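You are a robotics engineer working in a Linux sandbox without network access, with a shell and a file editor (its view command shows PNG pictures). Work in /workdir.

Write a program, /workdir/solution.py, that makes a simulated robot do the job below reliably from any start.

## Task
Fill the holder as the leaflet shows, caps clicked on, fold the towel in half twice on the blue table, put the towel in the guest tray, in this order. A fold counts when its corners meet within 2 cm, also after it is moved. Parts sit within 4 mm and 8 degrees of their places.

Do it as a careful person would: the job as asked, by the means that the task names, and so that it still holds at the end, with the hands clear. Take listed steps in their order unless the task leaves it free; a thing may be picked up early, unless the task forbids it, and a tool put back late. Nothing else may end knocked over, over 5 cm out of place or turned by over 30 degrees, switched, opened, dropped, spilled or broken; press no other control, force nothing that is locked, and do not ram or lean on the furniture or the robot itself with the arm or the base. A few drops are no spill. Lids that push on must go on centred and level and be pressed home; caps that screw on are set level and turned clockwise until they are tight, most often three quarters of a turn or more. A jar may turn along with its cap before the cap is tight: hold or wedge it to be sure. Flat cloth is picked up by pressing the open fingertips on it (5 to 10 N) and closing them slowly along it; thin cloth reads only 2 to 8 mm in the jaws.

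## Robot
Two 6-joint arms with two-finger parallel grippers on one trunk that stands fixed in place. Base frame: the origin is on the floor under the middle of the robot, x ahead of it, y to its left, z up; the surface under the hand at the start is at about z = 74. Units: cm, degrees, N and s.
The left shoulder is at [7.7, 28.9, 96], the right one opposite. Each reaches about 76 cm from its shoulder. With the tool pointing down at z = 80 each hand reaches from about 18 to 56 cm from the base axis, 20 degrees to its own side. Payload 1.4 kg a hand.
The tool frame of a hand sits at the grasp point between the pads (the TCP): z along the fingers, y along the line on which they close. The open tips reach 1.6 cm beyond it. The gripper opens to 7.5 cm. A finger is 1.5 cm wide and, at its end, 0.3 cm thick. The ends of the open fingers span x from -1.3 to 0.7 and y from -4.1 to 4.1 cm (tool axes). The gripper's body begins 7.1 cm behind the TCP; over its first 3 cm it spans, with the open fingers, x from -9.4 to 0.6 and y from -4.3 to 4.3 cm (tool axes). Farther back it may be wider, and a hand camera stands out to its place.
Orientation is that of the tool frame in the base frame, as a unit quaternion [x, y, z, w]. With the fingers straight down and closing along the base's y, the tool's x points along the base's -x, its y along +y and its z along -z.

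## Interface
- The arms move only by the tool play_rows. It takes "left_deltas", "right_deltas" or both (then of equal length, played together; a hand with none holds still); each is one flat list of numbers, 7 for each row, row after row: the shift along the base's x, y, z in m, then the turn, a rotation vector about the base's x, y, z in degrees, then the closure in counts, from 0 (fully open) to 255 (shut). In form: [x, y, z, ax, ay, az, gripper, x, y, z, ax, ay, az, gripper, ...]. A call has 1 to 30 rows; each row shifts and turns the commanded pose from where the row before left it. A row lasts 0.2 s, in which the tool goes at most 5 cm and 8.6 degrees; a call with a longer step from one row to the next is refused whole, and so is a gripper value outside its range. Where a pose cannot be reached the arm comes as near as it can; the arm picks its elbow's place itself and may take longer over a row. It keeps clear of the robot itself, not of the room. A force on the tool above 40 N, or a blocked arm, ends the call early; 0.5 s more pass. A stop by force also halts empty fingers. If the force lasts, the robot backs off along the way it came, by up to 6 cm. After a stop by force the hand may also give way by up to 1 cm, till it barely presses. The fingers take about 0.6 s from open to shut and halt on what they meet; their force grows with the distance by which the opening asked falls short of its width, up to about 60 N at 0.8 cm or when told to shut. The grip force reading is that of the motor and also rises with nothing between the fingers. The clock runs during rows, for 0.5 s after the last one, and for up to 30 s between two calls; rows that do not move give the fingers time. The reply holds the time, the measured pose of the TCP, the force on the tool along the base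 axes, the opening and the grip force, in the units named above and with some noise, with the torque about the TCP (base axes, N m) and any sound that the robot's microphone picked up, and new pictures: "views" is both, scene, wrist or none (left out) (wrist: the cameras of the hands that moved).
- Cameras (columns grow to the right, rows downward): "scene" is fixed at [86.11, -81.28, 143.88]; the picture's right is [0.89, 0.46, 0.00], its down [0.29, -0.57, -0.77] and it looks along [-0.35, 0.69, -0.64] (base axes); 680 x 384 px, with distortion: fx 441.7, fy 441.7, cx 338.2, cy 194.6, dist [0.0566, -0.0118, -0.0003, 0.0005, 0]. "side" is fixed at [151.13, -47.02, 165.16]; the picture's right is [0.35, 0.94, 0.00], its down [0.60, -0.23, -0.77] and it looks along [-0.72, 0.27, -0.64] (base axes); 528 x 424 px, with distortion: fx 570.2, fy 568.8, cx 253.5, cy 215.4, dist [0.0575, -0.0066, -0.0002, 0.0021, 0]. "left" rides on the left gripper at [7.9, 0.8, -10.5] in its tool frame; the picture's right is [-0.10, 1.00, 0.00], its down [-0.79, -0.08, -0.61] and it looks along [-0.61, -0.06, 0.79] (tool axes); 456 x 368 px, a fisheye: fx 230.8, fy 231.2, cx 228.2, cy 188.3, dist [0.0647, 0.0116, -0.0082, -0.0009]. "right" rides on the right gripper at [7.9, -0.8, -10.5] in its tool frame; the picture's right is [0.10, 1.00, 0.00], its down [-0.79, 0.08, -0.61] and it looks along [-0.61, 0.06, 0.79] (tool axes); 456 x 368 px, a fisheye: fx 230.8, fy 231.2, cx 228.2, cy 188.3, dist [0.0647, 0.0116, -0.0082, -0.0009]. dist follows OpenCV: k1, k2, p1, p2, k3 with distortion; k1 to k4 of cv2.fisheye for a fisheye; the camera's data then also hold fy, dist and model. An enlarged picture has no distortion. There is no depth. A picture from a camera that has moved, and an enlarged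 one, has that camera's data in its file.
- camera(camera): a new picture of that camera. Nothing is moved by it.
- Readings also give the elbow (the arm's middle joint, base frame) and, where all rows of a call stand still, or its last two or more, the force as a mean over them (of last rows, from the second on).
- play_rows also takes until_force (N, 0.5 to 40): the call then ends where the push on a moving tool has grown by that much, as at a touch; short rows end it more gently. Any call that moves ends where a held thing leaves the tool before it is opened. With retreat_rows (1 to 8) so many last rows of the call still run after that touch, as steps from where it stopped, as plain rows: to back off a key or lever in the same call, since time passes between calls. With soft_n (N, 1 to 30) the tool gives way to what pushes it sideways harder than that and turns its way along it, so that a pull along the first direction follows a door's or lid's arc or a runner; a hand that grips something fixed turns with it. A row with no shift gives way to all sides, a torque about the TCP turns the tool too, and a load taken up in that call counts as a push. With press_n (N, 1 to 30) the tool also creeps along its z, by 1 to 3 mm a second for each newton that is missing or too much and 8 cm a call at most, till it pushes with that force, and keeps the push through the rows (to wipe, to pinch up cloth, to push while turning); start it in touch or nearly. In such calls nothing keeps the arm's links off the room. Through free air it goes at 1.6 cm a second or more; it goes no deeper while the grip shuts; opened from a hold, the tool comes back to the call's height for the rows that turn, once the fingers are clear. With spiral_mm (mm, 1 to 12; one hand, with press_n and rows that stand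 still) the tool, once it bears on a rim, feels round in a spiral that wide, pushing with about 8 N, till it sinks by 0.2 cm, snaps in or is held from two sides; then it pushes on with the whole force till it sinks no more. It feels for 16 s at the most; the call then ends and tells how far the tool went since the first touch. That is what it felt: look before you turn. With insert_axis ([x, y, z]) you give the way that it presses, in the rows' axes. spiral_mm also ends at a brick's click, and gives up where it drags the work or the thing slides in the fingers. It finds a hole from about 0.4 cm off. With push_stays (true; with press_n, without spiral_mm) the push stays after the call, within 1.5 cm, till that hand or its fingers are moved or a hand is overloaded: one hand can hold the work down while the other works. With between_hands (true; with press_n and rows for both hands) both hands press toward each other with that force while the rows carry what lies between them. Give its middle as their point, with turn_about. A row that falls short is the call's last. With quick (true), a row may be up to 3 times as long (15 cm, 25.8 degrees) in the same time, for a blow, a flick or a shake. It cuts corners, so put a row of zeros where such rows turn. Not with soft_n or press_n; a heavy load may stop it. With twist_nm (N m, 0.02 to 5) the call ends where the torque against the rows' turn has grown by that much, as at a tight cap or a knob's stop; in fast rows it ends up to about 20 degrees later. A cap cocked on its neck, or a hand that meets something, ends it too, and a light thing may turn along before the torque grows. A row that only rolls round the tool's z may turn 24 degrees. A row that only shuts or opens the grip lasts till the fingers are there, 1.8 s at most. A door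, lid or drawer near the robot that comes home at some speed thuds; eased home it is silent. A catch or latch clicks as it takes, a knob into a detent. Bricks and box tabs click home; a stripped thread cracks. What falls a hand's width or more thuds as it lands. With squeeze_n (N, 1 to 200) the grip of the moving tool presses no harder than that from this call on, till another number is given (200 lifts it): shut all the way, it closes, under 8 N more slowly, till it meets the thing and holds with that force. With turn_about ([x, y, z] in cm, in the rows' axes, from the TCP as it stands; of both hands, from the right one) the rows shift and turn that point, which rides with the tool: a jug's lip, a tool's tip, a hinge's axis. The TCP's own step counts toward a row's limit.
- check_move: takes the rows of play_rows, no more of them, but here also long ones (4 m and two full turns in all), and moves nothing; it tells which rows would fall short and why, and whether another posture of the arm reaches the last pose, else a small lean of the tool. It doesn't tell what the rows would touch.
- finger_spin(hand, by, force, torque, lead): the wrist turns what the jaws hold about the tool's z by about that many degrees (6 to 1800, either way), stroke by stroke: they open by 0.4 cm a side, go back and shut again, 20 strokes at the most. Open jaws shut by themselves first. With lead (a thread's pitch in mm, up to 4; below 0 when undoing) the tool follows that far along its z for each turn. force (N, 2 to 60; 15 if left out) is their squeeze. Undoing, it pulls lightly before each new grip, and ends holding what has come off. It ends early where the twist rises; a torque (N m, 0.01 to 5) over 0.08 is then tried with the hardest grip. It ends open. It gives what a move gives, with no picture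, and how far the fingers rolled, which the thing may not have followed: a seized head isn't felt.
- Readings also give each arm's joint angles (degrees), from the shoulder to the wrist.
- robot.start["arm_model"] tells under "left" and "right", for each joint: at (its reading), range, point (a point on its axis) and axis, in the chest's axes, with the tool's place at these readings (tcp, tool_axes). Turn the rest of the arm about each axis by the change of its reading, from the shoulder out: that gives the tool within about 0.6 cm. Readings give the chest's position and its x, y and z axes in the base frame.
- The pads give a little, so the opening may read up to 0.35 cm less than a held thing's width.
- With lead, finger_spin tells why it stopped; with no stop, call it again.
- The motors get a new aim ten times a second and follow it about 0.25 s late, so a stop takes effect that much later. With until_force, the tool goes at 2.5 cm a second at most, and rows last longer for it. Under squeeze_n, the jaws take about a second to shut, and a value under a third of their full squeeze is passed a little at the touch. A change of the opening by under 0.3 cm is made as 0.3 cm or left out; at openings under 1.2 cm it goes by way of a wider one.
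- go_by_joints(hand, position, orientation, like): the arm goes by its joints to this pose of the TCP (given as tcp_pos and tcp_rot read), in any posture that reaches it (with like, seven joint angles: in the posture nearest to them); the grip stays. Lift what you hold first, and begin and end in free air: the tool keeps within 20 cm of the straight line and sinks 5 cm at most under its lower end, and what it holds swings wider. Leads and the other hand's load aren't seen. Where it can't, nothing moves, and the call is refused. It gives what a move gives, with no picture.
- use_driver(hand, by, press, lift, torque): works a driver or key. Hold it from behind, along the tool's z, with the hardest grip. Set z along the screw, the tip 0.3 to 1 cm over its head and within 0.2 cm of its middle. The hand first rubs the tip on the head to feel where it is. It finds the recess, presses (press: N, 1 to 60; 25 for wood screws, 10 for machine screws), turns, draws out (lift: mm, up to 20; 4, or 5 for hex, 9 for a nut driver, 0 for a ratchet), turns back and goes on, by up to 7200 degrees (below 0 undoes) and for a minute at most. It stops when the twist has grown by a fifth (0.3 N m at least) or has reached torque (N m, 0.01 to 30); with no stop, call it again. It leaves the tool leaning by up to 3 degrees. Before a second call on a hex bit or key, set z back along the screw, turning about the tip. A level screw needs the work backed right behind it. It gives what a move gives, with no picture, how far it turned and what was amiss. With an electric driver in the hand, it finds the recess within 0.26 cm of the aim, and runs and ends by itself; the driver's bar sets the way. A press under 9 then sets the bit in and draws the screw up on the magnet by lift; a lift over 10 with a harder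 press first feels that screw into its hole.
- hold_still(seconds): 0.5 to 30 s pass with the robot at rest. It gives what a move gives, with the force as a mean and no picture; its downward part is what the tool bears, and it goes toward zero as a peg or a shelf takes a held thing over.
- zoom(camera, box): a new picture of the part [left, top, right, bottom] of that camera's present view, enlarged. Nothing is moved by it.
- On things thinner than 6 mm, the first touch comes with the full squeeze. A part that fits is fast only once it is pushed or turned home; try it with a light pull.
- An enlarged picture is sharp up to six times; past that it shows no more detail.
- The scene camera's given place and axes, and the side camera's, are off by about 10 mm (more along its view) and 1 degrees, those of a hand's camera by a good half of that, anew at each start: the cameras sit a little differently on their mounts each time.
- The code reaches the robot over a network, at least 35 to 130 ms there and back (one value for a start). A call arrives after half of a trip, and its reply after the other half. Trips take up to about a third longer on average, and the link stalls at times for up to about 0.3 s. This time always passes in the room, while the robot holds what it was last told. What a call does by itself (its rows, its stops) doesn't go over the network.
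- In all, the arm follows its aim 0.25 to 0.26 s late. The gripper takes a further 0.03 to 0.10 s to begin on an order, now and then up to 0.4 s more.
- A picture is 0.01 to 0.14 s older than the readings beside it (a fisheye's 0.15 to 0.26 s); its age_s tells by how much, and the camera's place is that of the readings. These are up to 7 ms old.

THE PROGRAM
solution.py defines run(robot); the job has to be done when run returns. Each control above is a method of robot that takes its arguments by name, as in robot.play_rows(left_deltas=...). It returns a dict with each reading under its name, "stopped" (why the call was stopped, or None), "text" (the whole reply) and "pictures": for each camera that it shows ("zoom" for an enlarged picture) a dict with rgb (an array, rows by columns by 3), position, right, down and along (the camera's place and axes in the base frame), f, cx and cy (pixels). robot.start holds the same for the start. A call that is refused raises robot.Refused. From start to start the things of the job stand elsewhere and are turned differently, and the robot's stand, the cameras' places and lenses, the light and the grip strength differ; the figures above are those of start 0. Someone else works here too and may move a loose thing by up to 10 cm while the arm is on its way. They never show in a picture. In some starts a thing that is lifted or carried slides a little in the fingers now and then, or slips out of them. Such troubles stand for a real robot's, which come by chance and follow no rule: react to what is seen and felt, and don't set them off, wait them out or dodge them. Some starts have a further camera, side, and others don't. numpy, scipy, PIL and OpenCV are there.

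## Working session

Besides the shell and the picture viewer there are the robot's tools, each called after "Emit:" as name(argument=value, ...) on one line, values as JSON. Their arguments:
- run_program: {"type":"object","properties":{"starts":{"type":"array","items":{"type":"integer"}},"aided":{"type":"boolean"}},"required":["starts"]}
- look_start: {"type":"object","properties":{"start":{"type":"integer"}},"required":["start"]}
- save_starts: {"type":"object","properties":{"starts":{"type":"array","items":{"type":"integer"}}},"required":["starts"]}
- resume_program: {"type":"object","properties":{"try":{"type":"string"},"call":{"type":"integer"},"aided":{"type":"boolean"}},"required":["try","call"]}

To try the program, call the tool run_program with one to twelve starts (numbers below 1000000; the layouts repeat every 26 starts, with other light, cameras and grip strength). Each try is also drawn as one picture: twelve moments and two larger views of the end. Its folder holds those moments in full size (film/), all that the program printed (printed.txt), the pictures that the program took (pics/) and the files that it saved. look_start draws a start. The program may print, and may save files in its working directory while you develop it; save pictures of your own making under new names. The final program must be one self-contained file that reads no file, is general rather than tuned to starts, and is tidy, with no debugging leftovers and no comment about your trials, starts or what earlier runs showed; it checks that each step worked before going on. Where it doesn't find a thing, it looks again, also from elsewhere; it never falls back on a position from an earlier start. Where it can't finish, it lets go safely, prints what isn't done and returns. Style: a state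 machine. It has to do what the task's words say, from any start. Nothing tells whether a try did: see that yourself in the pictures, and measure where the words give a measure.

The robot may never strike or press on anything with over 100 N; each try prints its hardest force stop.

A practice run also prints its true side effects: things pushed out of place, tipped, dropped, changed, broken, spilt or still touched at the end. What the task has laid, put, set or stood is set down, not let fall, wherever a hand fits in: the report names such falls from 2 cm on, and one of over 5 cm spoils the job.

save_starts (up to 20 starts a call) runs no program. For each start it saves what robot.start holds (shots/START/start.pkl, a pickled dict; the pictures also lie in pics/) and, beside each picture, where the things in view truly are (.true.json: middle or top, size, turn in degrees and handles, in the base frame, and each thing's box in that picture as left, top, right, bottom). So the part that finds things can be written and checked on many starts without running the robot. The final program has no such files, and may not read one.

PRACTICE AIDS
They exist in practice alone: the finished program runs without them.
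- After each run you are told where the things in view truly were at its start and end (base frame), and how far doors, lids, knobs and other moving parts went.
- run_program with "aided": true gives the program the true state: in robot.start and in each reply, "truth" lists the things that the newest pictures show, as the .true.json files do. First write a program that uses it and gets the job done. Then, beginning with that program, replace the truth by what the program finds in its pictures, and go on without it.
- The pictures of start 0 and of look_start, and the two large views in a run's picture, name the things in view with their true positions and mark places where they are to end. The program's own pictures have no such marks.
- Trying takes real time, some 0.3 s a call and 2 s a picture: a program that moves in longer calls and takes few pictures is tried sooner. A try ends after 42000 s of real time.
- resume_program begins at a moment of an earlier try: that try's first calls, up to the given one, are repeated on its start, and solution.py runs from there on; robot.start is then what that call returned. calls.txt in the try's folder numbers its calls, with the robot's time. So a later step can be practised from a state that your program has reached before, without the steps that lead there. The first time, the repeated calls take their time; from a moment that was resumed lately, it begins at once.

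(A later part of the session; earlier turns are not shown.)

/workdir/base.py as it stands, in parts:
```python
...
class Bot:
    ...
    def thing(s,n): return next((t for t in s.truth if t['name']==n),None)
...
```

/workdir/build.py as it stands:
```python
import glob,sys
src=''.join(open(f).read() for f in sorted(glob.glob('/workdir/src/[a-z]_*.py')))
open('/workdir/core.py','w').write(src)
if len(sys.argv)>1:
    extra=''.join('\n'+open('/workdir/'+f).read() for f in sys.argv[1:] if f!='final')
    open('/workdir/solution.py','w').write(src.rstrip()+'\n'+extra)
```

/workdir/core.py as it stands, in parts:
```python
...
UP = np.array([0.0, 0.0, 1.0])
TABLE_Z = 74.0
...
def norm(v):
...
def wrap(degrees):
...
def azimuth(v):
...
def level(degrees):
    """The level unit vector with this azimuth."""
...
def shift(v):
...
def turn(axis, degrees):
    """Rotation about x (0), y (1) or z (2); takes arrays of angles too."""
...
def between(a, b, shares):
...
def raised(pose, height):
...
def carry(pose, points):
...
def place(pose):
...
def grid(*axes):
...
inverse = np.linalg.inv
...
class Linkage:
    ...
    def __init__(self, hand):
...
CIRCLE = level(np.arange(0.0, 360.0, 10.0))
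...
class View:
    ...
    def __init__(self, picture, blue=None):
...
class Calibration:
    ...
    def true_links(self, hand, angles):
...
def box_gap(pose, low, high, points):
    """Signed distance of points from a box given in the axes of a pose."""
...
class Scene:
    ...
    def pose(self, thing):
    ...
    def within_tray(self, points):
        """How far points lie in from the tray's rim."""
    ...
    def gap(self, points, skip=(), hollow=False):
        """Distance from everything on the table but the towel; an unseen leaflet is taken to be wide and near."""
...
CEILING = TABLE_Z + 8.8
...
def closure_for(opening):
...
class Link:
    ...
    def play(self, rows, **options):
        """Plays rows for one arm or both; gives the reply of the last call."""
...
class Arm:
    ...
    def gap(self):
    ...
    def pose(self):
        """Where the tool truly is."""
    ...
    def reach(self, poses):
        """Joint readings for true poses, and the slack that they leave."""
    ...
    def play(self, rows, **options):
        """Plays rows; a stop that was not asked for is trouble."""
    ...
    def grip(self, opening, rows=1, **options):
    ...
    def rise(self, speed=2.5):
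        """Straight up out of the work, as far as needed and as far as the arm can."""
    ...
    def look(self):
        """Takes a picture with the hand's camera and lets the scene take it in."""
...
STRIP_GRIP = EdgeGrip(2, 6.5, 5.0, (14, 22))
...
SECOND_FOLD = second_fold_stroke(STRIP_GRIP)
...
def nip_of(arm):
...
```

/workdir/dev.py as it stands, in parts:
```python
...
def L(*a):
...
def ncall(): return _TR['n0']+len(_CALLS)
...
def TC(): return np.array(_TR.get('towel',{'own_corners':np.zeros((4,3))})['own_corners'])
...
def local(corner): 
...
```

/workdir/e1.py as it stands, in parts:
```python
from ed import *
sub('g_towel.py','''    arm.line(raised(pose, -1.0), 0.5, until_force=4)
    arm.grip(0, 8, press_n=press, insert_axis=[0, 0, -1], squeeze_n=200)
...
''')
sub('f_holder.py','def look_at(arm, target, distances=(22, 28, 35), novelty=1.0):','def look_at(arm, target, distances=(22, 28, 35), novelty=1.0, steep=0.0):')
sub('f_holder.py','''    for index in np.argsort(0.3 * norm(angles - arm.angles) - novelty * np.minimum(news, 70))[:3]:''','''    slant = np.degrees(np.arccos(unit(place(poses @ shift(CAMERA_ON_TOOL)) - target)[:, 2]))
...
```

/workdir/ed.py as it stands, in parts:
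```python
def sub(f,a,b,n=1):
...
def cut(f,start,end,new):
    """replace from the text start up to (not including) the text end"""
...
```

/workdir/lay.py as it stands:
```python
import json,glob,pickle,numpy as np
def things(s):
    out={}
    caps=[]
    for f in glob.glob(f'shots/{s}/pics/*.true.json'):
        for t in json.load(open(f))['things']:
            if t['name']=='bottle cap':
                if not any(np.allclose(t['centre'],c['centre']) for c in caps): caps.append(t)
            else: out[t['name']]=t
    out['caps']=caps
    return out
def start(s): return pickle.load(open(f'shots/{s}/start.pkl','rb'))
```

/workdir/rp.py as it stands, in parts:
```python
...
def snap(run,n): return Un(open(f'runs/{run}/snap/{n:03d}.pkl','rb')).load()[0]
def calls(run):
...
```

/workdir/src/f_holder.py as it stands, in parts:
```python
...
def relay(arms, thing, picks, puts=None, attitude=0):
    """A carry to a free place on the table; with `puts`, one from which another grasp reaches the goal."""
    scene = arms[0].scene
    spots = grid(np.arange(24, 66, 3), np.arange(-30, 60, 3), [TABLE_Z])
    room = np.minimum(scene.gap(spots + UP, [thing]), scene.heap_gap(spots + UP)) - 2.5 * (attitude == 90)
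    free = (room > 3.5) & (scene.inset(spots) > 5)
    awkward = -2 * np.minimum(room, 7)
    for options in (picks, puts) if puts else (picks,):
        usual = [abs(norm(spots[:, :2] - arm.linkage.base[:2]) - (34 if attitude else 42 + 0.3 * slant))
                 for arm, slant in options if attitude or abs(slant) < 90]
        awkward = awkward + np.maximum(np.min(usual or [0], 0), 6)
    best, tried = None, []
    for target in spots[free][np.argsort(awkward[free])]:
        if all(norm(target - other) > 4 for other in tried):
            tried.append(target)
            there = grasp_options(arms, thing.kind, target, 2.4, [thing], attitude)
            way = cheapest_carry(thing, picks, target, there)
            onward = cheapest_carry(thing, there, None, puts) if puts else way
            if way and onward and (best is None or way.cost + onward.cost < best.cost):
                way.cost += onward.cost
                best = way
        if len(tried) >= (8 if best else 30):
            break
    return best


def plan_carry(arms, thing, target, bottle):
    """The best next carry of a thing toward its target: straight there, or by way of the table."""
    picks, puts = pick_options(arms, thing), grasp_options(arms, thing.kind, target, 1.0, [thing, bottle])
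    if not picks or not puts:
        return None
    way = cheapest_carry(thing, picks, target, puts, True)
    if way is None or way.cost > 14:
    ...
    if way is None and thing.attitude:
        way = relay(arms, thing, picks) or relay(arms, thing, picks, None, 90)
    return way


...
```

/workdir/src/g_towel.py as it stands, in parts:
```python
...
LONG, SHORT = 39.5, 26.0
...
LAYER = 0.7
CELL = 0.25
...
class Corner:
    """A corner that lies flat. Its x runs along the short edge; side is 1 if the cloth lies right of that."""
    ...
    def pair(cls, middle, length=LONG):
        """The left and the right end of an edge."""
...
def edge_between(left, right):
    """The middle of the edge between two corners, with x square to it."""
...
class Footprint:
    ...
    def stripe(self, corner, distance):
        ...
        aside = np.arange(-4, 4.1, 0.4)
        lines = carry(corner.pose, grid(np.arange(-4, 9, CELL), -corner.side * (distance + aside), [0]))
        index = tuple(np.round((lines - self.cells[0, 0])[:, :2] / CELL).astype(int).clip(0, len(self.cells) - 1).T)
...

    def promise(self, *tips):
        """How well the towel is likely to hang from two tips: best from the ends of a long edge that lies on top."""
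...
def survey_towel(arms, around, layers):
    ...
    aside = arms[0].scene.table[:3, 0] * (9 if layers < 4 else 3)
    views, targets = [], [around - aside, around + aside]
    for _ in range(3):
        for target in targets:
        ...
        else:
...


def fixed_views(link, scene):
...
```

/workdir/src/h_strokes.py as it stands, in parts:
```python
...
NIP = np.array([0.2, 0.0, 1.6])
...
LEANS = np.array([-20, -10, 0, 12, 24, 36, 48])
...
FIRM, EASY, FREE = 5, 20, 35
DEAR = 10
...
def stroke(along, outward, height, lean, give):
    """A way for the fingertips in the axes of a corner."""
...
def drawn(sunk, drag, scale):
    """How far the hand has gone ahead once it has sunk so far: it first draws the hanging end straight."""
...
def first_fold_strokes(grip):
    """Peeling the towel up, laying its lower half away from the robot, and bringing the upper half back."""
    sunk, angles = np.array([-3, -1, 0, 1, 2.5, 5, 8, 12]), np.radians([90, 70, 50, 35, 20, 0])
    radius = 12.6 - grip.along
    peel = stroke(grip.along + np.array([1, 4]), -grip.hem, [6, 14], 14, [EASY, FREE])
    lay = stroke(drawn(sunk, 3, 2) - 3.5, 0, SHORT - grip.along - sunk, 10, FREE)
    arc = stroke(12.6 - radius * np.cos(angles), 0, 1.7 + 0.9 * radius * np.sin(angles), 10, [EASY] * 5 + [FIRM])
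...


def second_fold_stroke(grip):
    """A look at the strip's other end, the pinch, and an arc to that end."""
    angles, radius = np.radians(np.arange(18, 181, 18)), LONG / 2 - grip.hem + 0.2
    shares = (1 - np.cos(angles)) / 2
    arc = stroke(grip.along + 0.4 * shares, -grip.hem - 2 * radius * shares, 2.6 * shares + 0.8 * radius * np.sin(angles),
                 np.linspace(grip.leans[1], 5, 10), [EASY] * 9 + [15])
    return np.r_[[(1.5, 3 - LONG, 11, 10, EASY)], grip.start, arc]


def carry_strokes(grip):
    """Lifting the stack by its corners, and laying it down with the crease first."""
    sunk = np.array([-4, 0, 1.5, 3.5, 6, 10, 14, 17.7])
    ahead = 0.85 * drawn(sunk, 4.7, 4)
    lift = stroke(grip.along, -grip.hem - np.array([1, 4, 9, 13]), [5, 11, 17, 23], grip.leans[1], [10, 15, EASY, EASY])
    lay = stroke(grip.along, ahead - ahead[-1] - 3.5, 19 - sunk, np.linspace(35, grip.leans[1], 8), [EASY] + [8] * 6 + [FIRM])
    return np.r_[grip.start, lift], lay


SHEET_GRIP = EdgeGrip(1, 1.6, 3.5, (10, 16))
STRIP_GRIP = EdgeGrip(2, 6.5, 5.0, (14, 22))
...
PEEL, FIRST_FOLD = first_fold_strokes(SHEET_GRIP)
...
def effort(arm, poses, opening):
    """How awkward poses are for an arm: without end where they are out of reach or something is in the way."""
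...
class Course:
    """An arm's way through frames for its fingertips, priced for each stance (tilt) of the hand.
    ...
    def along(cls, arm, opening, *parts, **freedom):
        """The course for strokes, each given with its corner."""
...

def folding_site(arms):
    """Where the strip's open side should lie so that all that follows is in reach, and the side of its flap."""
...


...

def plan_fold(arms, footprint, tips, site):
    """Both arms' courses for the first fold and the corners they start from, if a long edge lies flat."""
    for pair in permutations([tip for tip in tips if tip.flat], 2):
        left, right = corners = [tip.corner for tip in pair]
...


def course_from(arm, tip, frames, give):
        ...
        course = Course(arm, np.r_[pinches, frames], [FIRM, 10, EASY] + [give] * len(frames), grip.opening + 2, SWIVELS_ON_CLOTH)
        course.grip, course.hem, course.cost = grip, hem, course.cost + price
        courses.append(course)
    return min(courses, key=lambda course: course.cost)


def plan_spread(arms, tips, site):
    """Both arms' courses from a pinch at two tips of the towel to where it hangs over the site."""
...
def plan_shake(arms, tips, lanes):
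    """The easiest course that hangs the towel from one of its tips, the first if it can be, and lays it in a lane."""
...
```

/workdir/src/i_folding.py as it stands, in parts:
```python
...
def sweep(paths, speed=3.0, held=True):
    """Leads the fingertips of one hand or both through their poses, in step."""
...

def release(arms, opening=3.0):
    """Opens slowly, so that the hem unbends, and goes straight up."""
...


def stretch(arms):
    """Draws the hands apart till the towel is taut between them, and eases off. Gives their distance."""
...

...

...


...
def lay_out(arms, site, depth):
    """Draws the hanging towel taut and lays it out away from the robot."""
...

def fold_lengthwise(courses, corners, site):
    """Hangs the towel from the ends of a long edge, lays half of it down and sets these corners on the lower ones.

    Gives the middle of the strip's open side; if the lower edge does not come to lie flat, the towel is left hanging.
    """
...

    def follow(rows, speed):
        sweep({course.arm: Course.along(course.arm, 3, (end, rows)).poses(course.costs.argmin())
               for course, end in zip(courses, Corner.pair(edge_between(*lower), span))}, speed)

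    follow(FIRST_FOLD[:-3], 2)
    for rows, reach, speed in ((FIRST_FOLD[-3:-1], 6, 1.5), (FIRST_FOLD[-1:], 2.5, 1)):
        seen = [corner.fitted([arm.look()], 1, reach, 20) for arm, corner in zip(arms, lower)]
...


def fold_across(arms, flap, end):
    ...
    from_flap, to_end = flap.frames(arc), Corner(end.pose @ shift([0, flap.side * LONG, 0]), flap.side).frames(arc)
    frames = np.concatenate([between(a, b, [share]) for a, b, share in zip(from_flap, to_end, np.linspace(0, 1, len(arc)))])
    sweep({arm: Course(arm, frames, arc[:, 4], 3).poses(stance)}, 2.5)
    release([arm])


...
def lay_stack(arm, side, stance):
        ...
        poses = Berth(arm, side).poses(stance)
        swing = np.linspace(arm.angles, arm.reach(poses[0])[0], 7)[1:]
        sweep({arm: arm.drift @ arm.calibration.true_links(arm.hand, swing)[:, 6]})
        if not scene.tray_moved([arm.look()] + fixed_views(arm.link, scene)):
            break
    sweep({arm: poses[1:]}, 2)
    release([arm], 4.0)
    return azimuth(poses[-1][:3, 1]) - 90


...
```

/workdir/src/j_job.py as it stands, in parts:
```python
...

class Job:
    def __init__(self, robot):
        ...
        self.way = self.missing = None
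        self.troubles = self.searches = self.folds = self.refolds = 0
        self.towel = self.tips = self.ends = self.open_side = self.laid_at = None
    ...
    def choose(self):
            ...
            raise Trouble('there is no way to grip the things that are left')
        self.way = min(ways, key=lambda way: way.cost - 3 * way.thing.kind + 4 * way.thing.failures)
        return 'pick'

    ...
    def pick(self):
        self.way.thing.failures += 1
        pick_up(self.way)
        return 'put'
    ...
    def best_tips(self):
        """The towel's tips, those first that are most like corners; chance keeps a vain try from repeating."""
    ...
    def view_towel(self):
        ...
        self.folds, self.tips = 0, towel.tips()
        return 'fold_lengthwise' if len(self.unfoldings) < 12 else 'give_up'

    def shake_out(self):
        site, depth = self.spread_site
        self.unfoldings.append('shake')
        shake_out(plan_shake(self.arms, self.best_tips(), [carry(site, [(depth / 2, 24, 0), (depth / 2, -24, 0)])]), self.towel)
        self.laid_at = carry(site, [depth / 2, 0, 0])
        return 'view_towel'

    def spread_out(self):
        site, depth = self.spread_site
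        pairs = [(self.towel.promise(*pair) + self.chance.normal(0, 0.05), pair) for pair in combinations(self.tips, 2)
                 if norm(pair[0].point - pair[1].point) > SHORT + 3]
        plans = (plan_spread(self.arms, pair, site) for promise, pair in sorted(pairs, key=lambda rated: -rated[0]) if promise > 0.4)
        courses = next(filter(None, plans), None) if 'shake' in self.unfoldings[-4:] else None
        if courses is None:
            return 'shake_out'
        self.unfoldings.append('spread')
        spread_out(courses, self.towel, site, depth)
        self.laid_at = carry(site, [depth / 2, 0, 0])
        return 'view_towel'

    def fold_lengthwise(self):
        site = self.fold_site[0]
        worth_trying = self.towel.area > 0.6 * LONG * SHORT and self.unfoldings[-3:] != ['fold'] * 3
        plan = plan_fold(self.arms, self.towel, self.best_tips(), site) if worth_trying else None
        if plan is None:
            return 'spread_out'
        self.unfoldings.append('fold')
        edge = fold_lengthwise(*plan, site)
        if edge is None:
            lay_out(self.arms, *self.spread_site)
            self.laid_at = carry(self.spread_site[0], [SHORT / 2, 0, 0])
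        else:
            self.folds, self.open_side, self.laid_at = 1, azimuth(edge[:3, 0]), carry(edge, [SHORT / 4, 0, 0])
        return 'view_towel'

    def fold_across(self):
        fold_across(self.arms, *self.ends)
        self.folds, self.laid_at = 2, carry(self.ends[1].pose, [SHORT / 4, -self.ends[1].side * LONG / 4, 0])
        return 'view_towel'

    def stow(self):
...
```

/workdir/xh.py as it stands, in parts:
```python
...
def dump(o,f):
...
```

View /workdir/v/a.png

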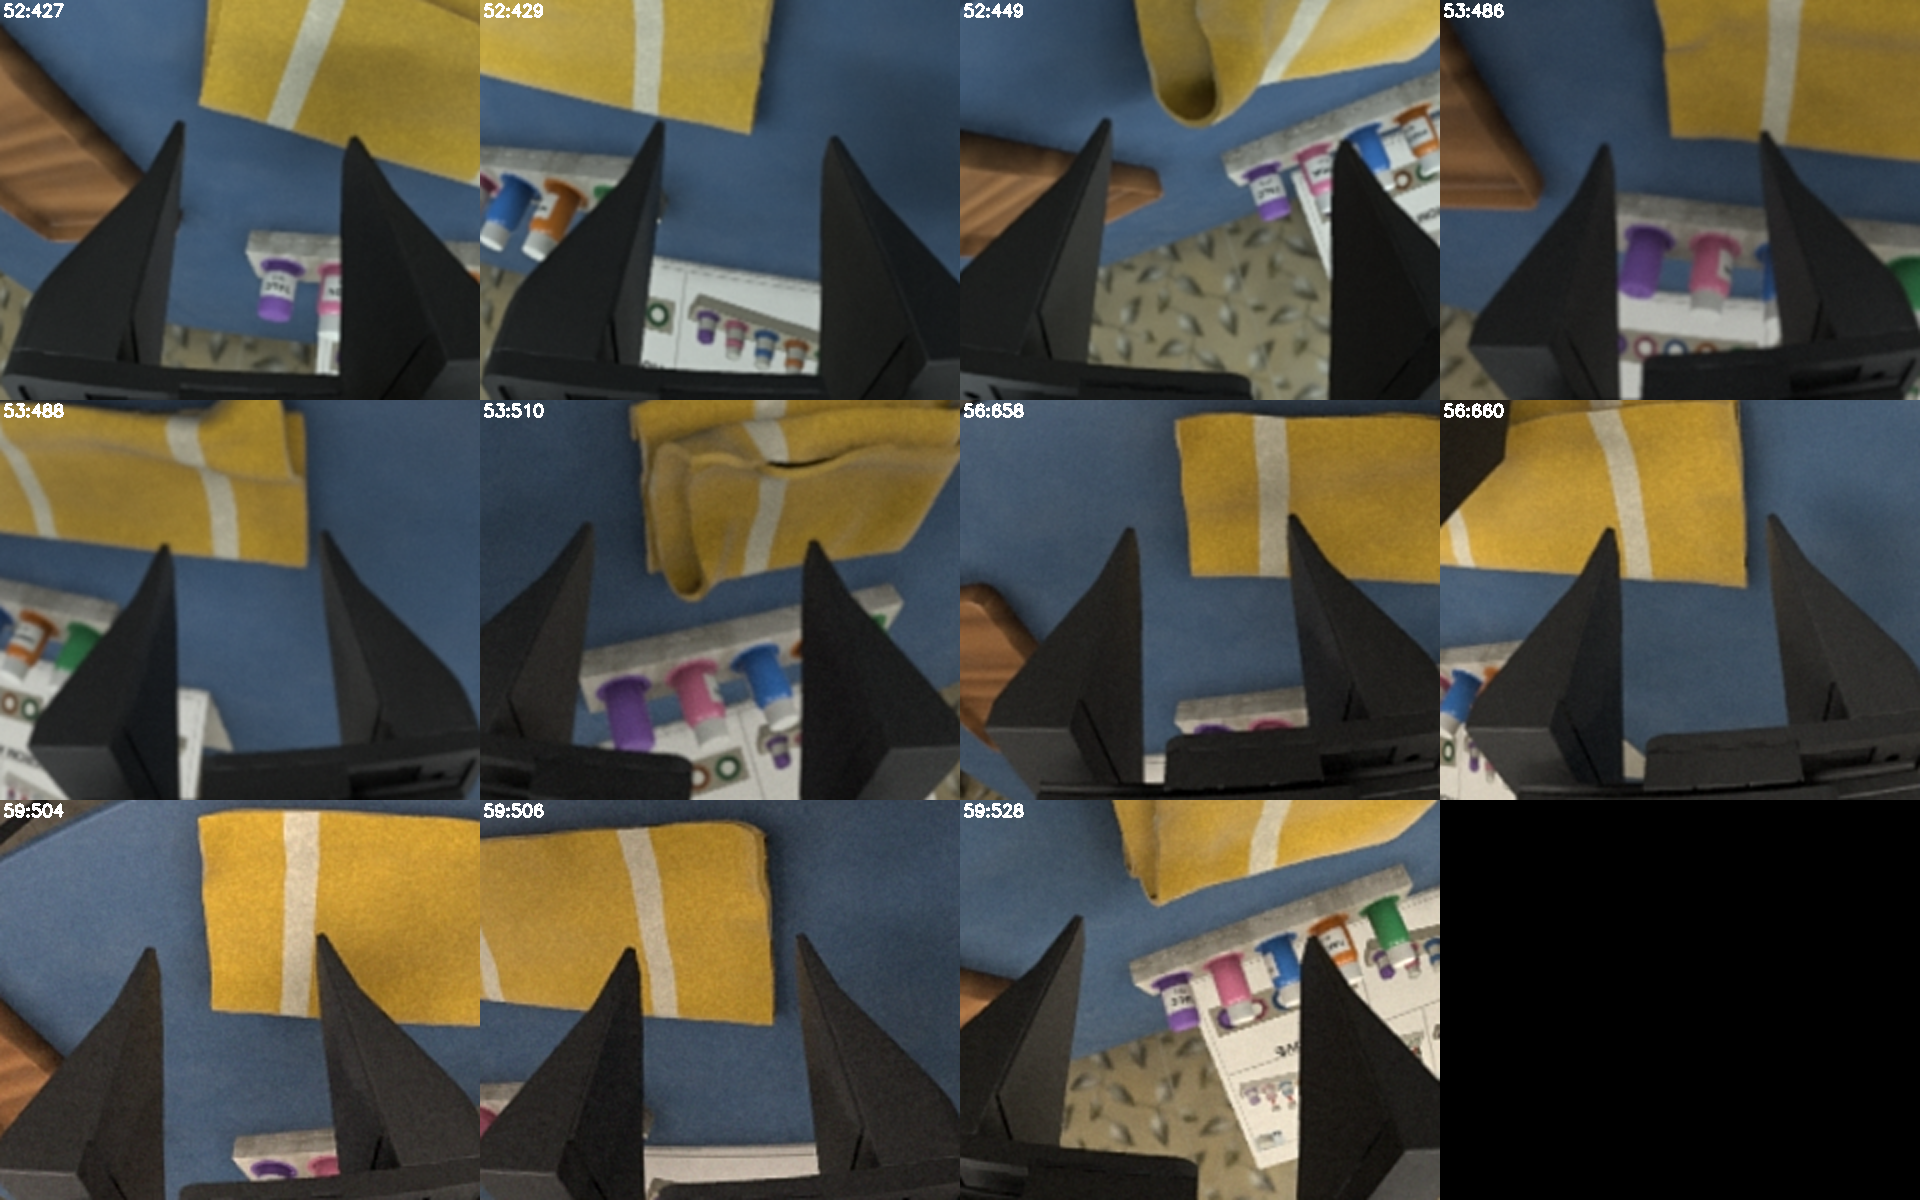

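```bash
cd /workdir && for r in runs/03[5-9]* runs/04[0-6]*; do echo "$r: $(tail -2 $r/solution.py | tr '\n' ' ' | cut -c1-150)"; grep -E 'd03|spread' $r/log.txt | tail -1 | cut -c1-190; done; sed -n '/^def main/,$p' runs/044_start29/solution.py | tail -32 | cut -c1-220
```

```text
runs/035_start29:         arm.line(P@shift([0,low[1]*0.7,0]),0.3,opening=op/2); arm.grip(0,3,squeeze_n=200)     arm.look(); arm.line(shift([0,0,5])@arm.pose); arm.look(
runs/036_start29:     Lf.rise(); Rt.rise(); shot(job,'free')     survey_towel(job,'c'); mark(job,'fold1') 
runs/037_start29:         slide(arm,p,(c[b]-c[t])*(1,1,0),(azimuth(n),5)); zoomin(job,arm,c[t]+2*k*e+n,6); tell('slid')     mark(job,'neat') 
runs/038_start29:     slip_out(job,arm,h,lean,-roll,1.8,5); shot(job,'free',(p+3*q)/4,18)     look_at(arm,at_height((p+3*q)/4,75),(25,),0,2); mark(job,'fold2') 
runs/039_start29:     sweep({arm:[jaw(top+(goal-top)*k/4,th,55,-90,0) for k in range(5)]},2); shot(job,'tray',t,20); arm.look()     slip_out(job,arm,th,55,-90,3,3); Rt.
runs/040_start29:     slip_out(job,arm,way,55,roll,3.5,3); shot(job,'free',goal+10*level(way),16); tell4('free',way)     look_at(arm,at_height(TC().mean(0),75),(22,),0,
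  ## free along [-4.2  0.9  3.1  0.2] across [-0.8 -0.   0.2  0.6] z [74.3 75.6 74.3 74.3] spread 7.4
runs/041_start29:         arm.line(P(3.5,2.5,0)); L('  up',(TC()-c)[1:3].round(1).tolist(),arm.gap); zoomtip(job,arm,'up')         arm.line(P(3,0.5,0)); arm.line(P(3,0.
runs/042_start29:     arm.line(shift(-3*e+3*UP)@arm.pose,1); arm.rise(); rel('free',e,n,o); arm.park(); shot(job,'free',r=20)     mark(job,'folded') 
  ## free along [ 3.1 -3.4 -2.8  8.1] across [-1.   1.  -0.3  0.4] z [78.3 75.2 74.4 77.1] spread 11.5
runs/043_start29:     arm.rise(); rel('free',e,n,o); arm.park(); shot(job,'free',r=20)     mark(job,'folded') 
  ## free along [32.6 38.9 40.2 26.3] across [-11.6  -8.3  -9.  -10.9] z [74.7 74.7 74.3 74.3] spread 14.0
runs/044_start29:     arm.line(raised(arm.pose,4),1); arm.rise(); rel('free',e,n,o); arm.park(); shot(job,'free',r=20)     mark(job,'folded') 
  ## free along [0.4 0.1 0.7 0.9] across [-0.5  0.9 -0.4 -0.3] z [75.2 75.2 74.3 76. ] spread 1.5
runs/045_start29:     sweep({arm:poses[5:]},2); rel4('down',e2,n2); shot(job,'down',r=20)     arm.grip(4,6); rel4('open',e2,n2); arm.line(raised(arm.pose,4),1); arm.ris
  ## stack along [-0.1 -0.4  0.2  0.4] across [-0.6  1.1 -0.2 -0.3] z [75.1 75.1 74.3 75.9] spread 1.7
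runs/046_start29:     sweep({arm:poses[5:]},2); rel4('down',e2,n2); shot(job,'down',r=20)     arm.grip(4,6); rel4('open',e2,n2); arm.line(raised(arm.pose,4),1); arm.ris
  ## free along [-1.8 -1.2  2.5  0.5] across [-0.4  0.8  2.2 -2.6] z [75.6 74.8 74.8 77.7] spread 5.2
    arm.link.play({arm:np.c_[np.tile(np.r_[np.array(drift)/100/rows,0,0,0],(rows,1)),np.linspace(arm.closure,255,rows+1)[1:]]},**P)
    arm.link.play({arm:np.c_[np.zeros((2,6)),[255,255]]}); L('   gap',arm.gap,'nip',nip_of(arm.pose)-p)
def tipped(p,h,t,lean,side,op):
    """inner face of the fingertip on `side` (+1: left of heading) at p; that finger is lower by lean"""
    return shift(p)@turn(2,h)@turn(0,-side*lean)@shift([0,-side*op/2,0])@nip_pose(np.zeros(3),0,t)
def edge_pinch(job,arm,edge,out,h,t,op,leans,press,clear=1.2,rows=10,see=False):
    side=np.sign(level(h+90)@out); p=at_height(edge+clear*out,74.0)
    P=lambda k:tipped(p-out*(op-0.8)*k,h,t,leans[0]+(leans[1]-leans[0])*k,side,op-(op-0.8)*k)
    if arm.pose[2,3]>81: arm.travel(arm.lifted(P(0),op),op)
    else: arm.line(raised(P(0),3),opening=op)
    arm.approach(raised(P(0),1.5)); arm.line(P(0),0.7)
    F=dict(press_n=press,insert_axis=[0,0,-1]); arm.grip(op,3,squeeze_n=200,**F)
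    if see: zoomtip(job,arm,'set')
    R=arm.rows(np.array([P(k) for k in np.linspace(0,1,rows+1)])); R[:,2]=0; R[:,6]=np.linspace(arm.closure,255*(1-0.8/7.5),rows+1)[1:]
    arm.link.play({arm:R},**F); arm.link.play({arm:np.c_[np.zeros((2,6)),[255,255]]}); L('   gap',arm.gap,'nip',nip_of(arm.pose)-edge)
    if see: zoomtip(job,arm,'shut')
    return side

def main(robot):
    job,state=resumed(robot); sc=job.scene; Lf,Rt=job.arms
    Rt.park(); arm=Lf
    op,leans,press,mid,lean2=variant()
    a,b,e,n=strip(); o=a.copy(); rel('start',e,n,o); h=azimuth(n)
    side=edge_pinch(job,arm,b+mid*n,e,h,15,op,leans,press,see=True); rel('pinched',e,n,o); shot(job,'pinched',r=20)
    a,_,_,_=strip(); p=nip_of(arm.pose); hem=op-1.2; q=at_height(a+hem*e+mid*n,76.6); R=norm((p-q)[:2])/2
    t=np.linspace(0,np.pi,11)[1:]; pts=p+np.outer((1-np.cos(t))/2,q-p)+np.outer(np.sin(t),UP)*0.8*R
    poses=np.array([tipped(x,h,tl,ln,side,0) for x,tl,ln in zip(pts,np.linspace(15,35,10),np.linspace(leans[1],lean2,10))])
    sweep({arm:poses[:5]}); rel('apex',e,n,o); shot(job,'apex',r=20)
    sweep({arm:poses[5:]},2); rel('down',e,n,o); shot(job,'down',r=20); zoomtip(job,arm,'down')
    arm.grip(3,5); rel('open',e,n,o); shot(job,'open',r=20); zoomtip(job,arm,'open')
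    arm.line(raised(arm.pose,4),1); arm.rise(); rel('free',e,n,o); arm.park(); shot(job,'free',r=20)
    mark(job,'folded')
```

```bash
cd /workdir && cat > tr.py <<'E'
"""where the stack lands in the tray: tr.py RUN..."""
from rp import *
for r in [x for a in sys.argv[1:] for x in sorted(glob.glob(f'runs/{a}*'))]:
    run=r[5:]; S=[(l.split()[1],int(l.split()[3])) for l in open(r+'/log.txt') if l.startswith('==')]
    for (a,m),(b,n) in zip(S,S[1:]):
        if (a,b)!=('stow','view_towel'): continue
        C=calls(run); T={}
        for k in range(m,n+4):
            for t in C[k][2].get('truth') or [] if k in C else []: T[t['name']]=t
        job=snap(run,n); side=job.ends[1].side; tray=job.scene.tray.copy(); err=place(tray)[:2]-T['guest tray']['centre'][:2]
        own=np.mean(T['towel']['own_corners'],0)
        if carry(inverse(tray),own)[1]*side<0: tray=tray@turn(2,180)
        q=carry(inverse(tray),np.array(T['towel']['corners']))[:,:2]*(1,side); q=q[np.argsort(q[:,1])]
        arm=min(job.arms,key=lambda a:norm(place(a.pose)-place(tray))); nip=carry(inverse(tray),nip_of(arm))[:2]*(1,side)
        print(run,arm.hand[0],side,'crease',q[:2].mean(0).round(1),'hem',q[2:].mean(0).round(1),'nip',nip.round(1),'tray err',(err@tray[:2,:2]*(1,side)).round(1),'lean %.0f'%np.degrees(np.arcsin(-side*arm.pose[:3,2]@tray[:3,1])),'skew %.0f'%(wrap(2*(job.open_side-azimuth(tray[:3,0])))/2*side),'top',T['towel']['top_z'])
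E
python tr.py 056 055
```

```text
056_start52 r -1 crease [ -4.9 -11.9] hem [0.3 6.4] nip [-4.5  6.3] tray err [-0.1  0.9] lean 18 skew -0 top 79.2
056_start53 r -1 crease [ -2.4 -10.5] hem [0.2 8.1] nip [-1.9  6.4] tray err [-0.2  0. ] lean 20 skew -0 top 80.3
056_start54 l -1 crease [ -2.9 -11.3] hem [-0.1  7.9] nip [-3.  6.] tray err [ 0.4 -0.2] lean 20 skew -0 top 77.5
056_start59 r -1 crease [-4.8 -9.3] hem [2.  8.5] nip [-2.   9.1] tray err [-0.3  0. ] lean 20 skew -10 top 79.4
056_start60 r -1 crease [ -0.3 -10.8] hem [-2.8  7.3] nip [-4.7  5.6] tray err [0.3 0.2] lean 16 skew -0 top 79.8
056_start64 r -1 crease [ -2.8 -11.1] hem [1.5 7.9] nip [-1.5  7. ] tray err [-0.2 -0.5] lean 16 skew -0 top 77.4
056_start66 r -1 crease [ -3.  -10.3] hem [-0.5  8.9] nip [-3.3  7.7] tray err [ 0.3 -0.2] lean 18 skew -0 top 78.5
056_start70 r -1 crease [ -0.8 -11.3] hem [1.4 7.8] nip [-3.3  5.9] tray err [-0.4  0.7] lean 15 skew -0 top 77.6
056_start76 r -1 crease [ -2.4 -12.6] hem [0.2 5.8] nip [-2.5  2.3] tray err [0.7 0.6] lean 18 skew -0 top 77.6
055_start29 r -1 crease [ -2.7 -10.7] hem [-0.1  7.6] nip [-1.6  6.4] tray err [0.4 0. ] lean 18 skew -0 top 78.8Traceback (most recent call last):
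  File "/workdir/tr.py", line 10, in <module>
    job=snap(run,n); side=job.ends[1].side; tray=job.scene.tray.copy(); err=place(tray)[:2]-T['guest tray']['centre'][:2]
  File "/workdir/rp.py", line 9, in snap
    def snap(run,n): return Un(open(f'runs/{run}/snap/{n:03d}.pkl','rb')).load()[0]
                               ~~~~^^^^^^^^^^^^^^^^^^^^^^^^^^^^^^^^^^^^^
FileNotFoundError: [Errno 2] No such file or directory: 'runs/055_start29/snap/613.pkl'
```

```bash
cd /workdir && cat ed.py && cat > /tmp/e.py <<'E'
import sys; sys.path.insert(0,'/workdir')
from ed import *
# fallen things
sub('f_holder.py',"(34 if attitude else 42 + 0.3 * slant))\n                 for arm, slant in options if attitude or abs(slant) < 90]\n        awkward = awkward + np.maximum(np.min(usual or [0], 0), 6)",
    "(26 if attitude else 42 + 0.3 * slant))\n                 for arm, slant in options if attitude or abs(slant) < 90]\n        awkward = awkward + np.maximum(np.min(usual or [0], 0), 2 if attitude else 6)")
sub('f_holder.py',"        way = relay(arms, thing, picks) or relay(arms, thing, picks, None, 90)","        way = relay(arms, thing, picks) or relay(arms, thing, picks, puts, 90) or relay(arms, thing, picks, None, 90)")
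sub('j_job.py',"self.troubles = self.searches = self.folds","self.troubles = self.searches = self.picks = self.folds")
sub('j_job.py',"""        self.way = min(ways, key=lambda way: way.cost - 3 * way.thing.kind + 4 * way.thing.failures)
        return 'pick'""","""        self.way = min(ways, key=lambda way: way.cost - 3 * way.thing.kind + 4 * way.thing.failures)
        return 'pick' if self.picks < 60 else 'give_up'""")
sub('j_job.py',"        self.way.thing.failures += 1\n","        self.picks += 1\n        self.way.thing.failures += 1\n")
# unfolding
sub('g_towel.py',"grid(np.arange(-4, 9, CELL), -corner","grid(np.arange(-0.5, 9, CELL), -corner")
sub('h_strokes.py',"def plan_fold(arms, footprint, tips, site):","def plan_fold(arms, footprint, tips, site, least):")
sub('h_strokes.py',"[tip for tip in tips if tip.flat], 2)","[tip for tip in tips if tip.flat and tip.corner.score > least], 2)")
sub('h_strokes.py',"""        course.grip, course.hem, course.cost = grip, hem, course.cost + price
""","""        astride_rim = abs(arm.scene.within_tray(np.linspace(nip, nip + grip.opening * level(outward), 6))).min() < 1.5
        course.grip, course.hem, course.cost = grip, hem, course.cost + price + DEAR * astride_rim
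""")
cut('j_job.py',"    def shake_out(self):","    def fold_across(self):",'''    def shake_out(self):
        site, depth = self.spread_site
        lanes = carry(site @ shift(grid([depth / 2], [0, 3, -3, 6, -6, 9, -9], [0])), [(0, 24, 0), (0, -24, 0)])
        lane = lanes[self.scene.gap(lanes + UP).min(1).clip(0, 6).argmax()]
        self.unfoldings.append('shake')
        shake_out(plan_shake(self.arms, self.best_tips(), [lane]), self.towel)
        self.laid_at = lane.mean(0)
        return 'view_towel'

    def spread_out(self):
        """Lifts the towel by two tips that lie far apart; those that hung lowest the last time are the surest."""
        site, depth = self.spread_site
        pairs = [pair for pair in combinations(self.tips, 2)
                 if norm(pair[0].point - pair[1].point) > SHORT + 3 and self.towel.promise(*pair) > 0.4]
        uphill = site[:3, 0] * 0.03 * (self.unfoldings[-1:] != ['shake'])
        pairs.sort(key=lambda pair: (pair[0].point + pair[1].point) @ uphill - self.towel.promise(*pair) + self.chance.normal(0, 0.05))
        plans = (plan_spread(self.arms, pair, site) for pair in pairs)
        courses = next(filter(None, plans), None) if 'shake' in self.unfoldings[-5:] else None
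        if courses is None:
            return 'shake_out'
        self.unfoldings.append('spread')
        spread_out(courses, self.towel, site, depth)
        self.laid_at = carry(site, [depth / 2, 0, 0])
        return 'view_towel'

    def fold_lengthwise(self):
        site, flap_side = self.fold_site
        worth_trying = self.towel.area > 0.58 * LONG * SHORT and self.unfoldings[-3:] != ['fold'] * 3
        least = 0.85 - 0.01 * len(self.unfoldings)
        plan = plan_fold(self.arms, self.towel, self.best_tips(), site, least) if worth_trying else None
        if plan is None:
            return 'spread_out'
        self.unfoldings.append('fold')
        edge = fold_lengthwise(*plan, site, flap_side)
        if edge is None:
            lay_out(self.arms, *self.spread_site)
            self.laid_at = carry(self.spread_site[0], [SHORT / 2, 0, 0])
        else:
            self.folds, self.open_side, self.laid_at = 1, azimuth(edge[:3, 0]), carry(edge, [SHORT / 4, 0, 0])
        return 'view_towel'

''')
sub('j_job.py',"len(self.unfoldings) < 12","len(self.unfoldings) < MOST_UNFOLDINGS")
sub('j_job.py',"class Job:","MOST_UNFOLDINGS = 40\n\n\nclass Job:")
# strokes
sub('h_strokes.py',"""    sunk, angles = np.array([-3, -1, 0, 1, 2.5, 5, 8, 12]), np.radians([90, 70, 50, 35, 20, 0])
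    radius = 12.6 - grip.along
""","""    sunk, angles = np.array([-4, -2, -0.5, 1, 2.5, 5, 8, 11]), np.radians([90, 70, 50, 35, 20, 0])
    radius = 12.25 - grip.along
""")
sub('h_strokes.py',"lay = stroke(drawn(sunk, 3, 2) - 3.5, 0,","lay = stroke(drawn(sunk + 1, 4.5, 2) - 4.5, 0,")
cut('h_strokes.py',"def second_fold_stroke(grip):","SHEET_GRIP =",'''def second_fold_stroke(grip):
    """A look at the strip's other end, the pinch, an arc to that end, and the way out from under the hem."""
    angles, radius = np.radians(np.arange(18, 181, 18)), LONG / 2 - grip.hem + 0.2
    shares = (1 - np.cos(angles)) / 2
    arc = stroke(grip.along, -grip.hem - 2 * radius * shares, 2.8 * shares + 0.8 * radius * np.sin(angles),
                 np.linspace(grip.leans[1], 5, 10), [EASY] * 9 + [15])
    return np.r_[[(1.5, 3 - LONG, 11, 10, EASY)], grip.start, arc, arc[-1:] + (0, -4.5, 2.5, 0, 0)]


def carry_strokes(grip):
    """Lifting the stack by its corners, laying it down with the crease first, and the way out from under the hem."""
    sunk = np.array([-4, 0, 1.5, 3.5, 6, 10, 14, 17.7])
    ahead, aside = 0.85 * drawn(sunk, 4.7, 4), np.interp(sunk, (2, 17.7), (2.7, 0))
    lift = stroke(grip.along, -grip.hem - np.array([1, 4, 9, 13]), [5, 11, 17, 23], grip.leans[1], [10, 15, EASY, EASY])
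    lay = stroke(grip.along + aside, ahead - ahead[-1] - 2.4, 19 - sunk, np.linspace(35, grip.leans[1], 8), [EASY] + [8] * 6 + [FIRM])
    return np.r_[grip.start, lift], np.r_[lay, lay[-1:] + (0, 3.5, 4, 0, 5)]


''')
sub('h_strokes.py',"def folding_site(arms):",'''def swing_to(arm, goal):
    """The way to a pose on which the hanging stack keeps off the bottles: the arm turns first or rises if need be."""
    shares, ways = np.linspace(0, 1, 13)[1:], []
    for delay, lift in grid([1, 2, 4, 8], [0, 4, 8]):
        angles = arm.angles + (arm.reach(goal)[0] - arm.angles) * shares[:, None] ** (1, delay, delay, delay, 1, 1)
        poses = raised(arm.drift @ arm.calibration.true_links(arm.hand, angles)[:, 6], lift * np.sin(np.pi * shares))
        hem = place(poses @ shift(NIP))[:, None] + np.r_[4.5 * CIRCLE, 9 * CIRCLE] - LONG / 2 * UP
        room = box_gap(arm.scene.holder, (-13, -1.7, -20), (13, 1.7, CEILING - TABLE_Z), hem).min()
        ways.append((effort(arm, poses, 1.5).clip(0, 50).max() + (delay + lift) / 8 - 3 * min(room, 2.5), poses))
    return min(ways, key=lambda way: way[0])[1]


def folding_site(arms):''')
# handling
cut('i_folding.py',"def release(arms, opening=3.0):","def stretch(arms):",'''def release(arms, opening=3.0, ways_out=None):
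    """Opens slowly, so that the hem unbends, draws the fingers out from under it and goes up."""
    arms[0].link.play({arm: np.c_[np.zeros((6, 6)), np.linspace(arm.closure, closure_for(opening), 7)[1:]] for arm in arms})
    if ways_out:
        sweep(dict(zip(arms, ways_out)), 1.0, held=False)
    for arm in arms:
        arm.rise(1.5)


''')
sub('i_folding.py',"def fold_lengthwise(courses, corners, site):","def fold_lengthwise(courses, corners, site, flap_side):")
sub('i_folding.py',"""    Gives the middle of the strip's open side; if""","""    The upper half will run on the inside of the second fold, so it is set back a little from the flap's end.
    Gives the middle of the strip's open side; if""")
sub('i_folding.py',"""    def follow(rows, speed):
        sweep({course.arm: Course.along(course.arm, 3, (end, rows)).poses(course.costs.argmin())
               for course, end in zip(courses, Corner.pair(edge_between(*lower), span))}, speed)

    follow(FIRST_FOLD[:-3], 2)
""","""    def follow(rows, speed, setback=0.0):
        ends = Corner.pair(edge_between(*lower) @ shift([0, -flap_side * setback, 0]), span)
        sweep({course.arm: Course.along(course.arm, 3, (end, rows)).poses(course.costs.argmin())
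               for course, end in zip(courses, ends)}, speed)

    follow(FIRST_FOLD[:-3], 2)
""")
sub('i_folding.py',"        follow(rows, speed)\n    release(arms)","        follow(rows, speed, LAYER)\n    release(arms)")
sub('i_folding.py',"""    frames = np.concatenate([between(a, b, [share]) for a, b, share in zip(from_flap, to_end, np.linspace(0, 1, len(arc)))])
    sweep({arm: Course(arm, frames, arc[:, 4], 3).poses(stance)}, 2.5)
    release([arm])
""","""    shares = np.linspace(0, 1.1, len(arc)).clip(0, 1)
    frames = np.concatenate([between(a, b, [share]) for a, b, share in zip(from_flap, to_end, shares)])
    poses = Course(arm, frames @ turn(0, flap.side * 36 * shares), arc[:, 4], 3, leans=flap.side * LEANS[2:]).poses(stance)
    sweep({arm: poses[:-1]}, 2.5)
    release([arm], 3.0, [poses[-1:]])
""")
sub('i_folding.py',"""        swing = np.linspace(arm.angles, arm.reach(poses[0])[0], 7)[1:]
        sweep({arm: arm.drift @ arm.calibration.true_links(arm.hand, swing)[:, 6]})
""","""        sweep({arm: swing_to(arm, poses[0])})
""")
sub('i_folding.py',"""    sweep({arm: poses[1:]}, 2)
    release([arm], 4.0)
""","""    sweep({arm: poses[1:-1]}, 2)
    release([arm], 4.0, [poses[-1:]])
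""")
sub('g_towel.py',"    views, targets = [], [around - aside, around + aside]\n","    in_tray = arms[0].scene.within_tray(around) > 3\n    views, targets = fixed_views(arms[0].link, arms[0].scene) if in_tray else [], [around - aside, around + aside]\n")
E
python /tmp/e.py && cat mj.py mjall; grep -n "^def cut" -A8 ed.py
```

```text
def sub(f,a,b,n=1):
    f='/workdir/src/'+f if '/' not in f else f
    s=open(f).read(); assert s.count(a)>=1,(f,a); assert n!=1 or s.count(a)==1,('many',a); open(f,'w').write(s.replace(a,b))
def cut(f,start,end,new):
    """replace from the text start up to (not including) the text end"""
    f='/workdir/src/'+f
    s=open(f).read(); i=s.index(start); j=len(s) if end is None else s.index(end,i+1); open(f,'w').write(s[:i]+new+s[j:])
from rp import *
import time
def mockjob(s):
    class F:
        class Refused(Exception): pass
        start=lay.start(s)
    job=Job(F()); sc=job.scene; T=lay.things(s); t=T['blue table']; W=flat_pose(*t['top'][:2],t['yaw'])
    sc.table=W@shift([0,-35.5,0]); sc.holder_mark=sc.calibration.add_landmark(*carry(W,[0,-1.5,0])[:2],t['yaw'])
    sc.tray=flat_pose(*T['tray']['top'][:2],T['tray']['yaw']); sc.leaflet=W@shift([0,5,0])
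    for k in BOTTLES: th=sc.add(k,sc.hole(k),5); th.seated=th.capped=True
    return job,W
if __name__=='__main__':
  for s in map(int,sys.argv[1:]):
    job,W=mockjob(s); arms=job.arms; t0=time.time(); f=lambda F:(place(F)[:2].round(0),'un',carry(inverse(W),place(F))[:2].round(1),round(wrap(azimuth(F[:3,0])-azimuth(W[:3,1]))))
    try: print(s,end=' ')
    except Trouble as e: print(s,e,end=' | ')
    try:
        F,sd=folding_site(arms); t1=time.time(); cs=Corner.pair(F); c1=[Course.along(a,3.5,(c,FIRST_FOLD)) for a,c in zip(arms,cs)]; fl,en=cs[::sd]
        print('fold',*f(F),sd,[(round(c.cost,1),TILTS[c.costs.argmin()]) for c in c1],'flip',[round(Course.along(a,5,(fl,SECOND_FOLD)).cost,1) for a in arms],end=' ')
        for a in arms:
            B=Berth(a,-sd); c=Course.along(a,7,(en,LIFT_STACK)).costs+B.costs; k=c.argmin()
            if c[k]<99: print(a.hand[0],round(c[k],1),TILTS[k],B.picks[k],grid(TILTS,LEANS)[B.courses[B.picks[k]].picks[:,k]][[0,1,3,5,7]].T.astype(int).tolist(),end=' ')
        print('%.0fs'%(t1-t0))
    except Trouble as e: print(e,[(a.hand[0],sd,round(Berth(a,sd).costs.min(),1)) for a in arms for sd in(1,-1)])
#!/bin/bash
cd /workdir; python build.py; (python mj.py 0 2 4 6 8 10 12 14 16 18 20 22 24 > /tmp/a.txt & python mj.py 1 3 5 7 9 11 13 15 17 19 21 23 25 > /tmp/b.txt; wait); sort -n /tmp/a.txt /tmp/b.txt
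4:def cut(f,start,end,new):
5-    """replace from the text start up to (not including) the text end"""
6-    f='/workdir/src/'+f
7-    s=open(f).read(); i=s.index(start); j=len(s) if end is None else s.index(end,i+1); open(f,'w').write(s[:i]+new+s[j:])
```

```bash
cd /workdir && cat >> dev.py <<'E'
# fold diagnostics
_release=release
def release(arms,opening=3.0,ways_out=None):
    fr=_sys._getframe(1); name,V=fr.f_code.co_name,fr.f_locals
    refs={'fold_lengthwise':lambda:V['seen'],'fold_across':lambda:[V['end']]}.get(name,lambda:[])()
    for arm,c in zip(arms,refs): L('      laid ##',arm.hand,'nip',(carry(inverse(c.pose),nip_of(arm))*(1,c.side,1)).round(1),'lean',round(np.degrees(np.arcsin(-c.side*arm.pose[:3,2]@c.pose[:3,1]))),local(c))
    _release(arms,opening,ways_out)
    for arm,c in zip(arms,refs):
        v=arm.look(); L('      after ##',local(c)); _sys.modules[__name__].__dict__.update(globals()); _pk.dump((name,c,v,TC()),open('snap/look%03d.pkl'%ncall(),'wb'))
_START=int(_os.getcwd().split('start')[-1]) if 'start' in _os.getcwd() else 0
E
cat > xv.py <<'E'
if _START%2:
    STRIP_GRIP.__init__(2,4.5,5.0,(14,22)); SECOND_FOLD=second_fold_stroke(STRIP_GRIP)
E
./mjall | cut -c1-110 | tr -d "'" | sed 's/  */ /g'; python build.py dev.py xv.py; rm -rf runs/05[45]*/snap
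```

```text
0 fold [40. -7.] un [ -9. -25.5] -8 1 [(1.3, 5.0), (1.8, 35.0)] flip [inf, 1.4] r 6.3 35.0 3 [[50, 42, 35, 35
1 fold [34. 10.] un [-12. -25.5] 0 1 [(1.2, 12.5), (1.2, 12.5)] flip [1.3, inf] l 11.5 50.0 4 [[72, 65, 57, 5
2 fold [32. 27.] un [ -9. -27.] 0 1 [(1.3, 12.5), (1.3, 12.5)] flip [1.1, inf] l 2.8 12.5 0 [[20, 12, 12, 12, 
3 fold [36. 8.] un [-15. -28.5] 0 1 [(1.2, 12.5), (1.2, 12.5)] flip [1.5, inf] r 2.7 5.0 0 [[5, 5, 5, 5, 5],
4 fold [24. 35.] un [-15. -22.5] -16 1 [(2.1, 12.5), (2.1, 42.5)] flip [1.1, inf] l 4.1 35.0 0 [[42, 35, 35, 
5 fold [32. 9.] un [-21. -27.] 0 1 [(1.2, 12.5), (1.2, 12.5)] flip [1.3, inf] r 2.4 12.5 0 [[12, 12, 12, 12, 
6 fold [32. 9.] un [-21. -27.] 0 1 [(1.2, 12.5), (1.2, 12.5)] flip [1.3, inf] r 2.4 12.5 0 [[12, 12, 12, 12, 
7 there is no place to fold the towel [(l, 1, inf), (l, -1, inf), (r, 1, inf), (r, -1, inf)]
8 fold [42. 11.] un [ -9. -27.] 8 1 [(1.9, 35.0), (1.3, 12.5)] flip [1.6, inf] l 5.8 42.5 3 [[42, 42, 42, 42, 
9 fold [36. 12.] un [ -9. -28.5] 0 1 [(1.2, 12.5), (1.2, 12.5)] flip [1.3, inf] l 13.8 50.0 3 [[72, 65, 65, 5
10 fold [34. 10.] un [-12. -25.5] 0 1 [(1.2, 12.5), (1.2, 12.5)] flip [1.3, inf] r 2.4 12.5 0 [[12, 12, 12, 1
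11 fold [39. -2.] un [ -3. -28.5] 0 1 [(1.6, -2.5), (1.9, 35.0)] flip [inf, 1.5] r 6.3 35.0 1 [[50, 42, 35, 3
12 fold [32. 9.] un [-21. -27.] 0 1 [(1.2, 12.5), (1.2, 12.5)] flip [1.3, inf] r 2.5 12.5 0 [[12, 12, 12, 12,
13 fold [34. 10.] un [-12. -25.5] 0 1 [(1.2, 12.5), (1.2, 12.5)] flip [1.3, inf] r 2.4 12.5 0 [[12, 12, 12, 1
14 fold [42. -2.] un [ -6. -25.5] -8 1 [(1.2, 12.5), (2.0, 42.5)] flip [inf, 1.7] r 5.9 35.0 1 [[42, 35, 35, 
15 fold [38. -3.] un [ -3. -24.] 0 1 [(1.7, -2.5), (1.9, 35.0)] flip [inf, 1.5] r 5.1 35.0 0 [[42, 35, 35, 35,
16 fold [40. -7.] un [ -9. -25.5] -8 1 [(1.3, 5.0), (1.8, 35.0)] flip [inf, 1.4] r 7.6 35.0 4 [[50, 42, 35, 3
17 fold [37. -4.] un [ -3. -25.5] -8 1 [(1.6, -2.5), (1.6, 27.5)] flip [inf, 1.6] r 5.3 35.0 0 [[50, 42, 42, 
18 fold [26. 14.] un [ -6. -22.5] 0 1 [(1.6, 5.0), (1.5, -2.5)] flip [1.1, inf] l 5.7 12.5 1 [[27, 20, 12, 12
19 fold [30. 8.] un [-15. -24.] 0 1 [(1.2, 12.5), (1.2, 12.5)] flip [1.3, inf] l 9.4 42.5 4 [[57, 50, 50, 42,
20 fold [34. 10.] un [-12. -25.5] 0 1 [(1.2, 12.5), (1.2, 12.5)] flip [1.3, inf] r 2.5 12.5 0 [[12, 12, 12, 1
21 fold [30. 8.] un [-15. -24.] 0 1 [(1.2, 12.5), (1.2, 12.5)] flip [1.3, inf] r 2.4 12.5 0 [[12, 12, 12, 12,
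22 fold [25. 7.] un [ -9. -24.] 0 1 [(1.8, -2.5), (1.6, -2.5)] flip [1.3, inf] r 2.7 5.0 0 [[5, 5, 5, 5, 5], 
23 fold [32. 8.] un [ -0. -27.] 0 1 [(1.2, 12.5), (1.2, 12.5)] flip [1.3, inf] r 2.9 5.0 0 [[5, 5, 5, 5, 5], 
24 fold [25. 7.] un [ -9. -24.] 0 1 [(1.8, -2.5), (1.6, -2.5)] flip [1.3, inf] r 3.6 -2.5 0 [[-2, -2, -2, -2,
25 fold [30. 8.] un [-15. -24.] 0 1 [(1.2, 12.5), (1.2, 12.5)] flip [1.3, inf] r 3.1 5.0 0 [[5, 5, 5, 5, 5], 
```

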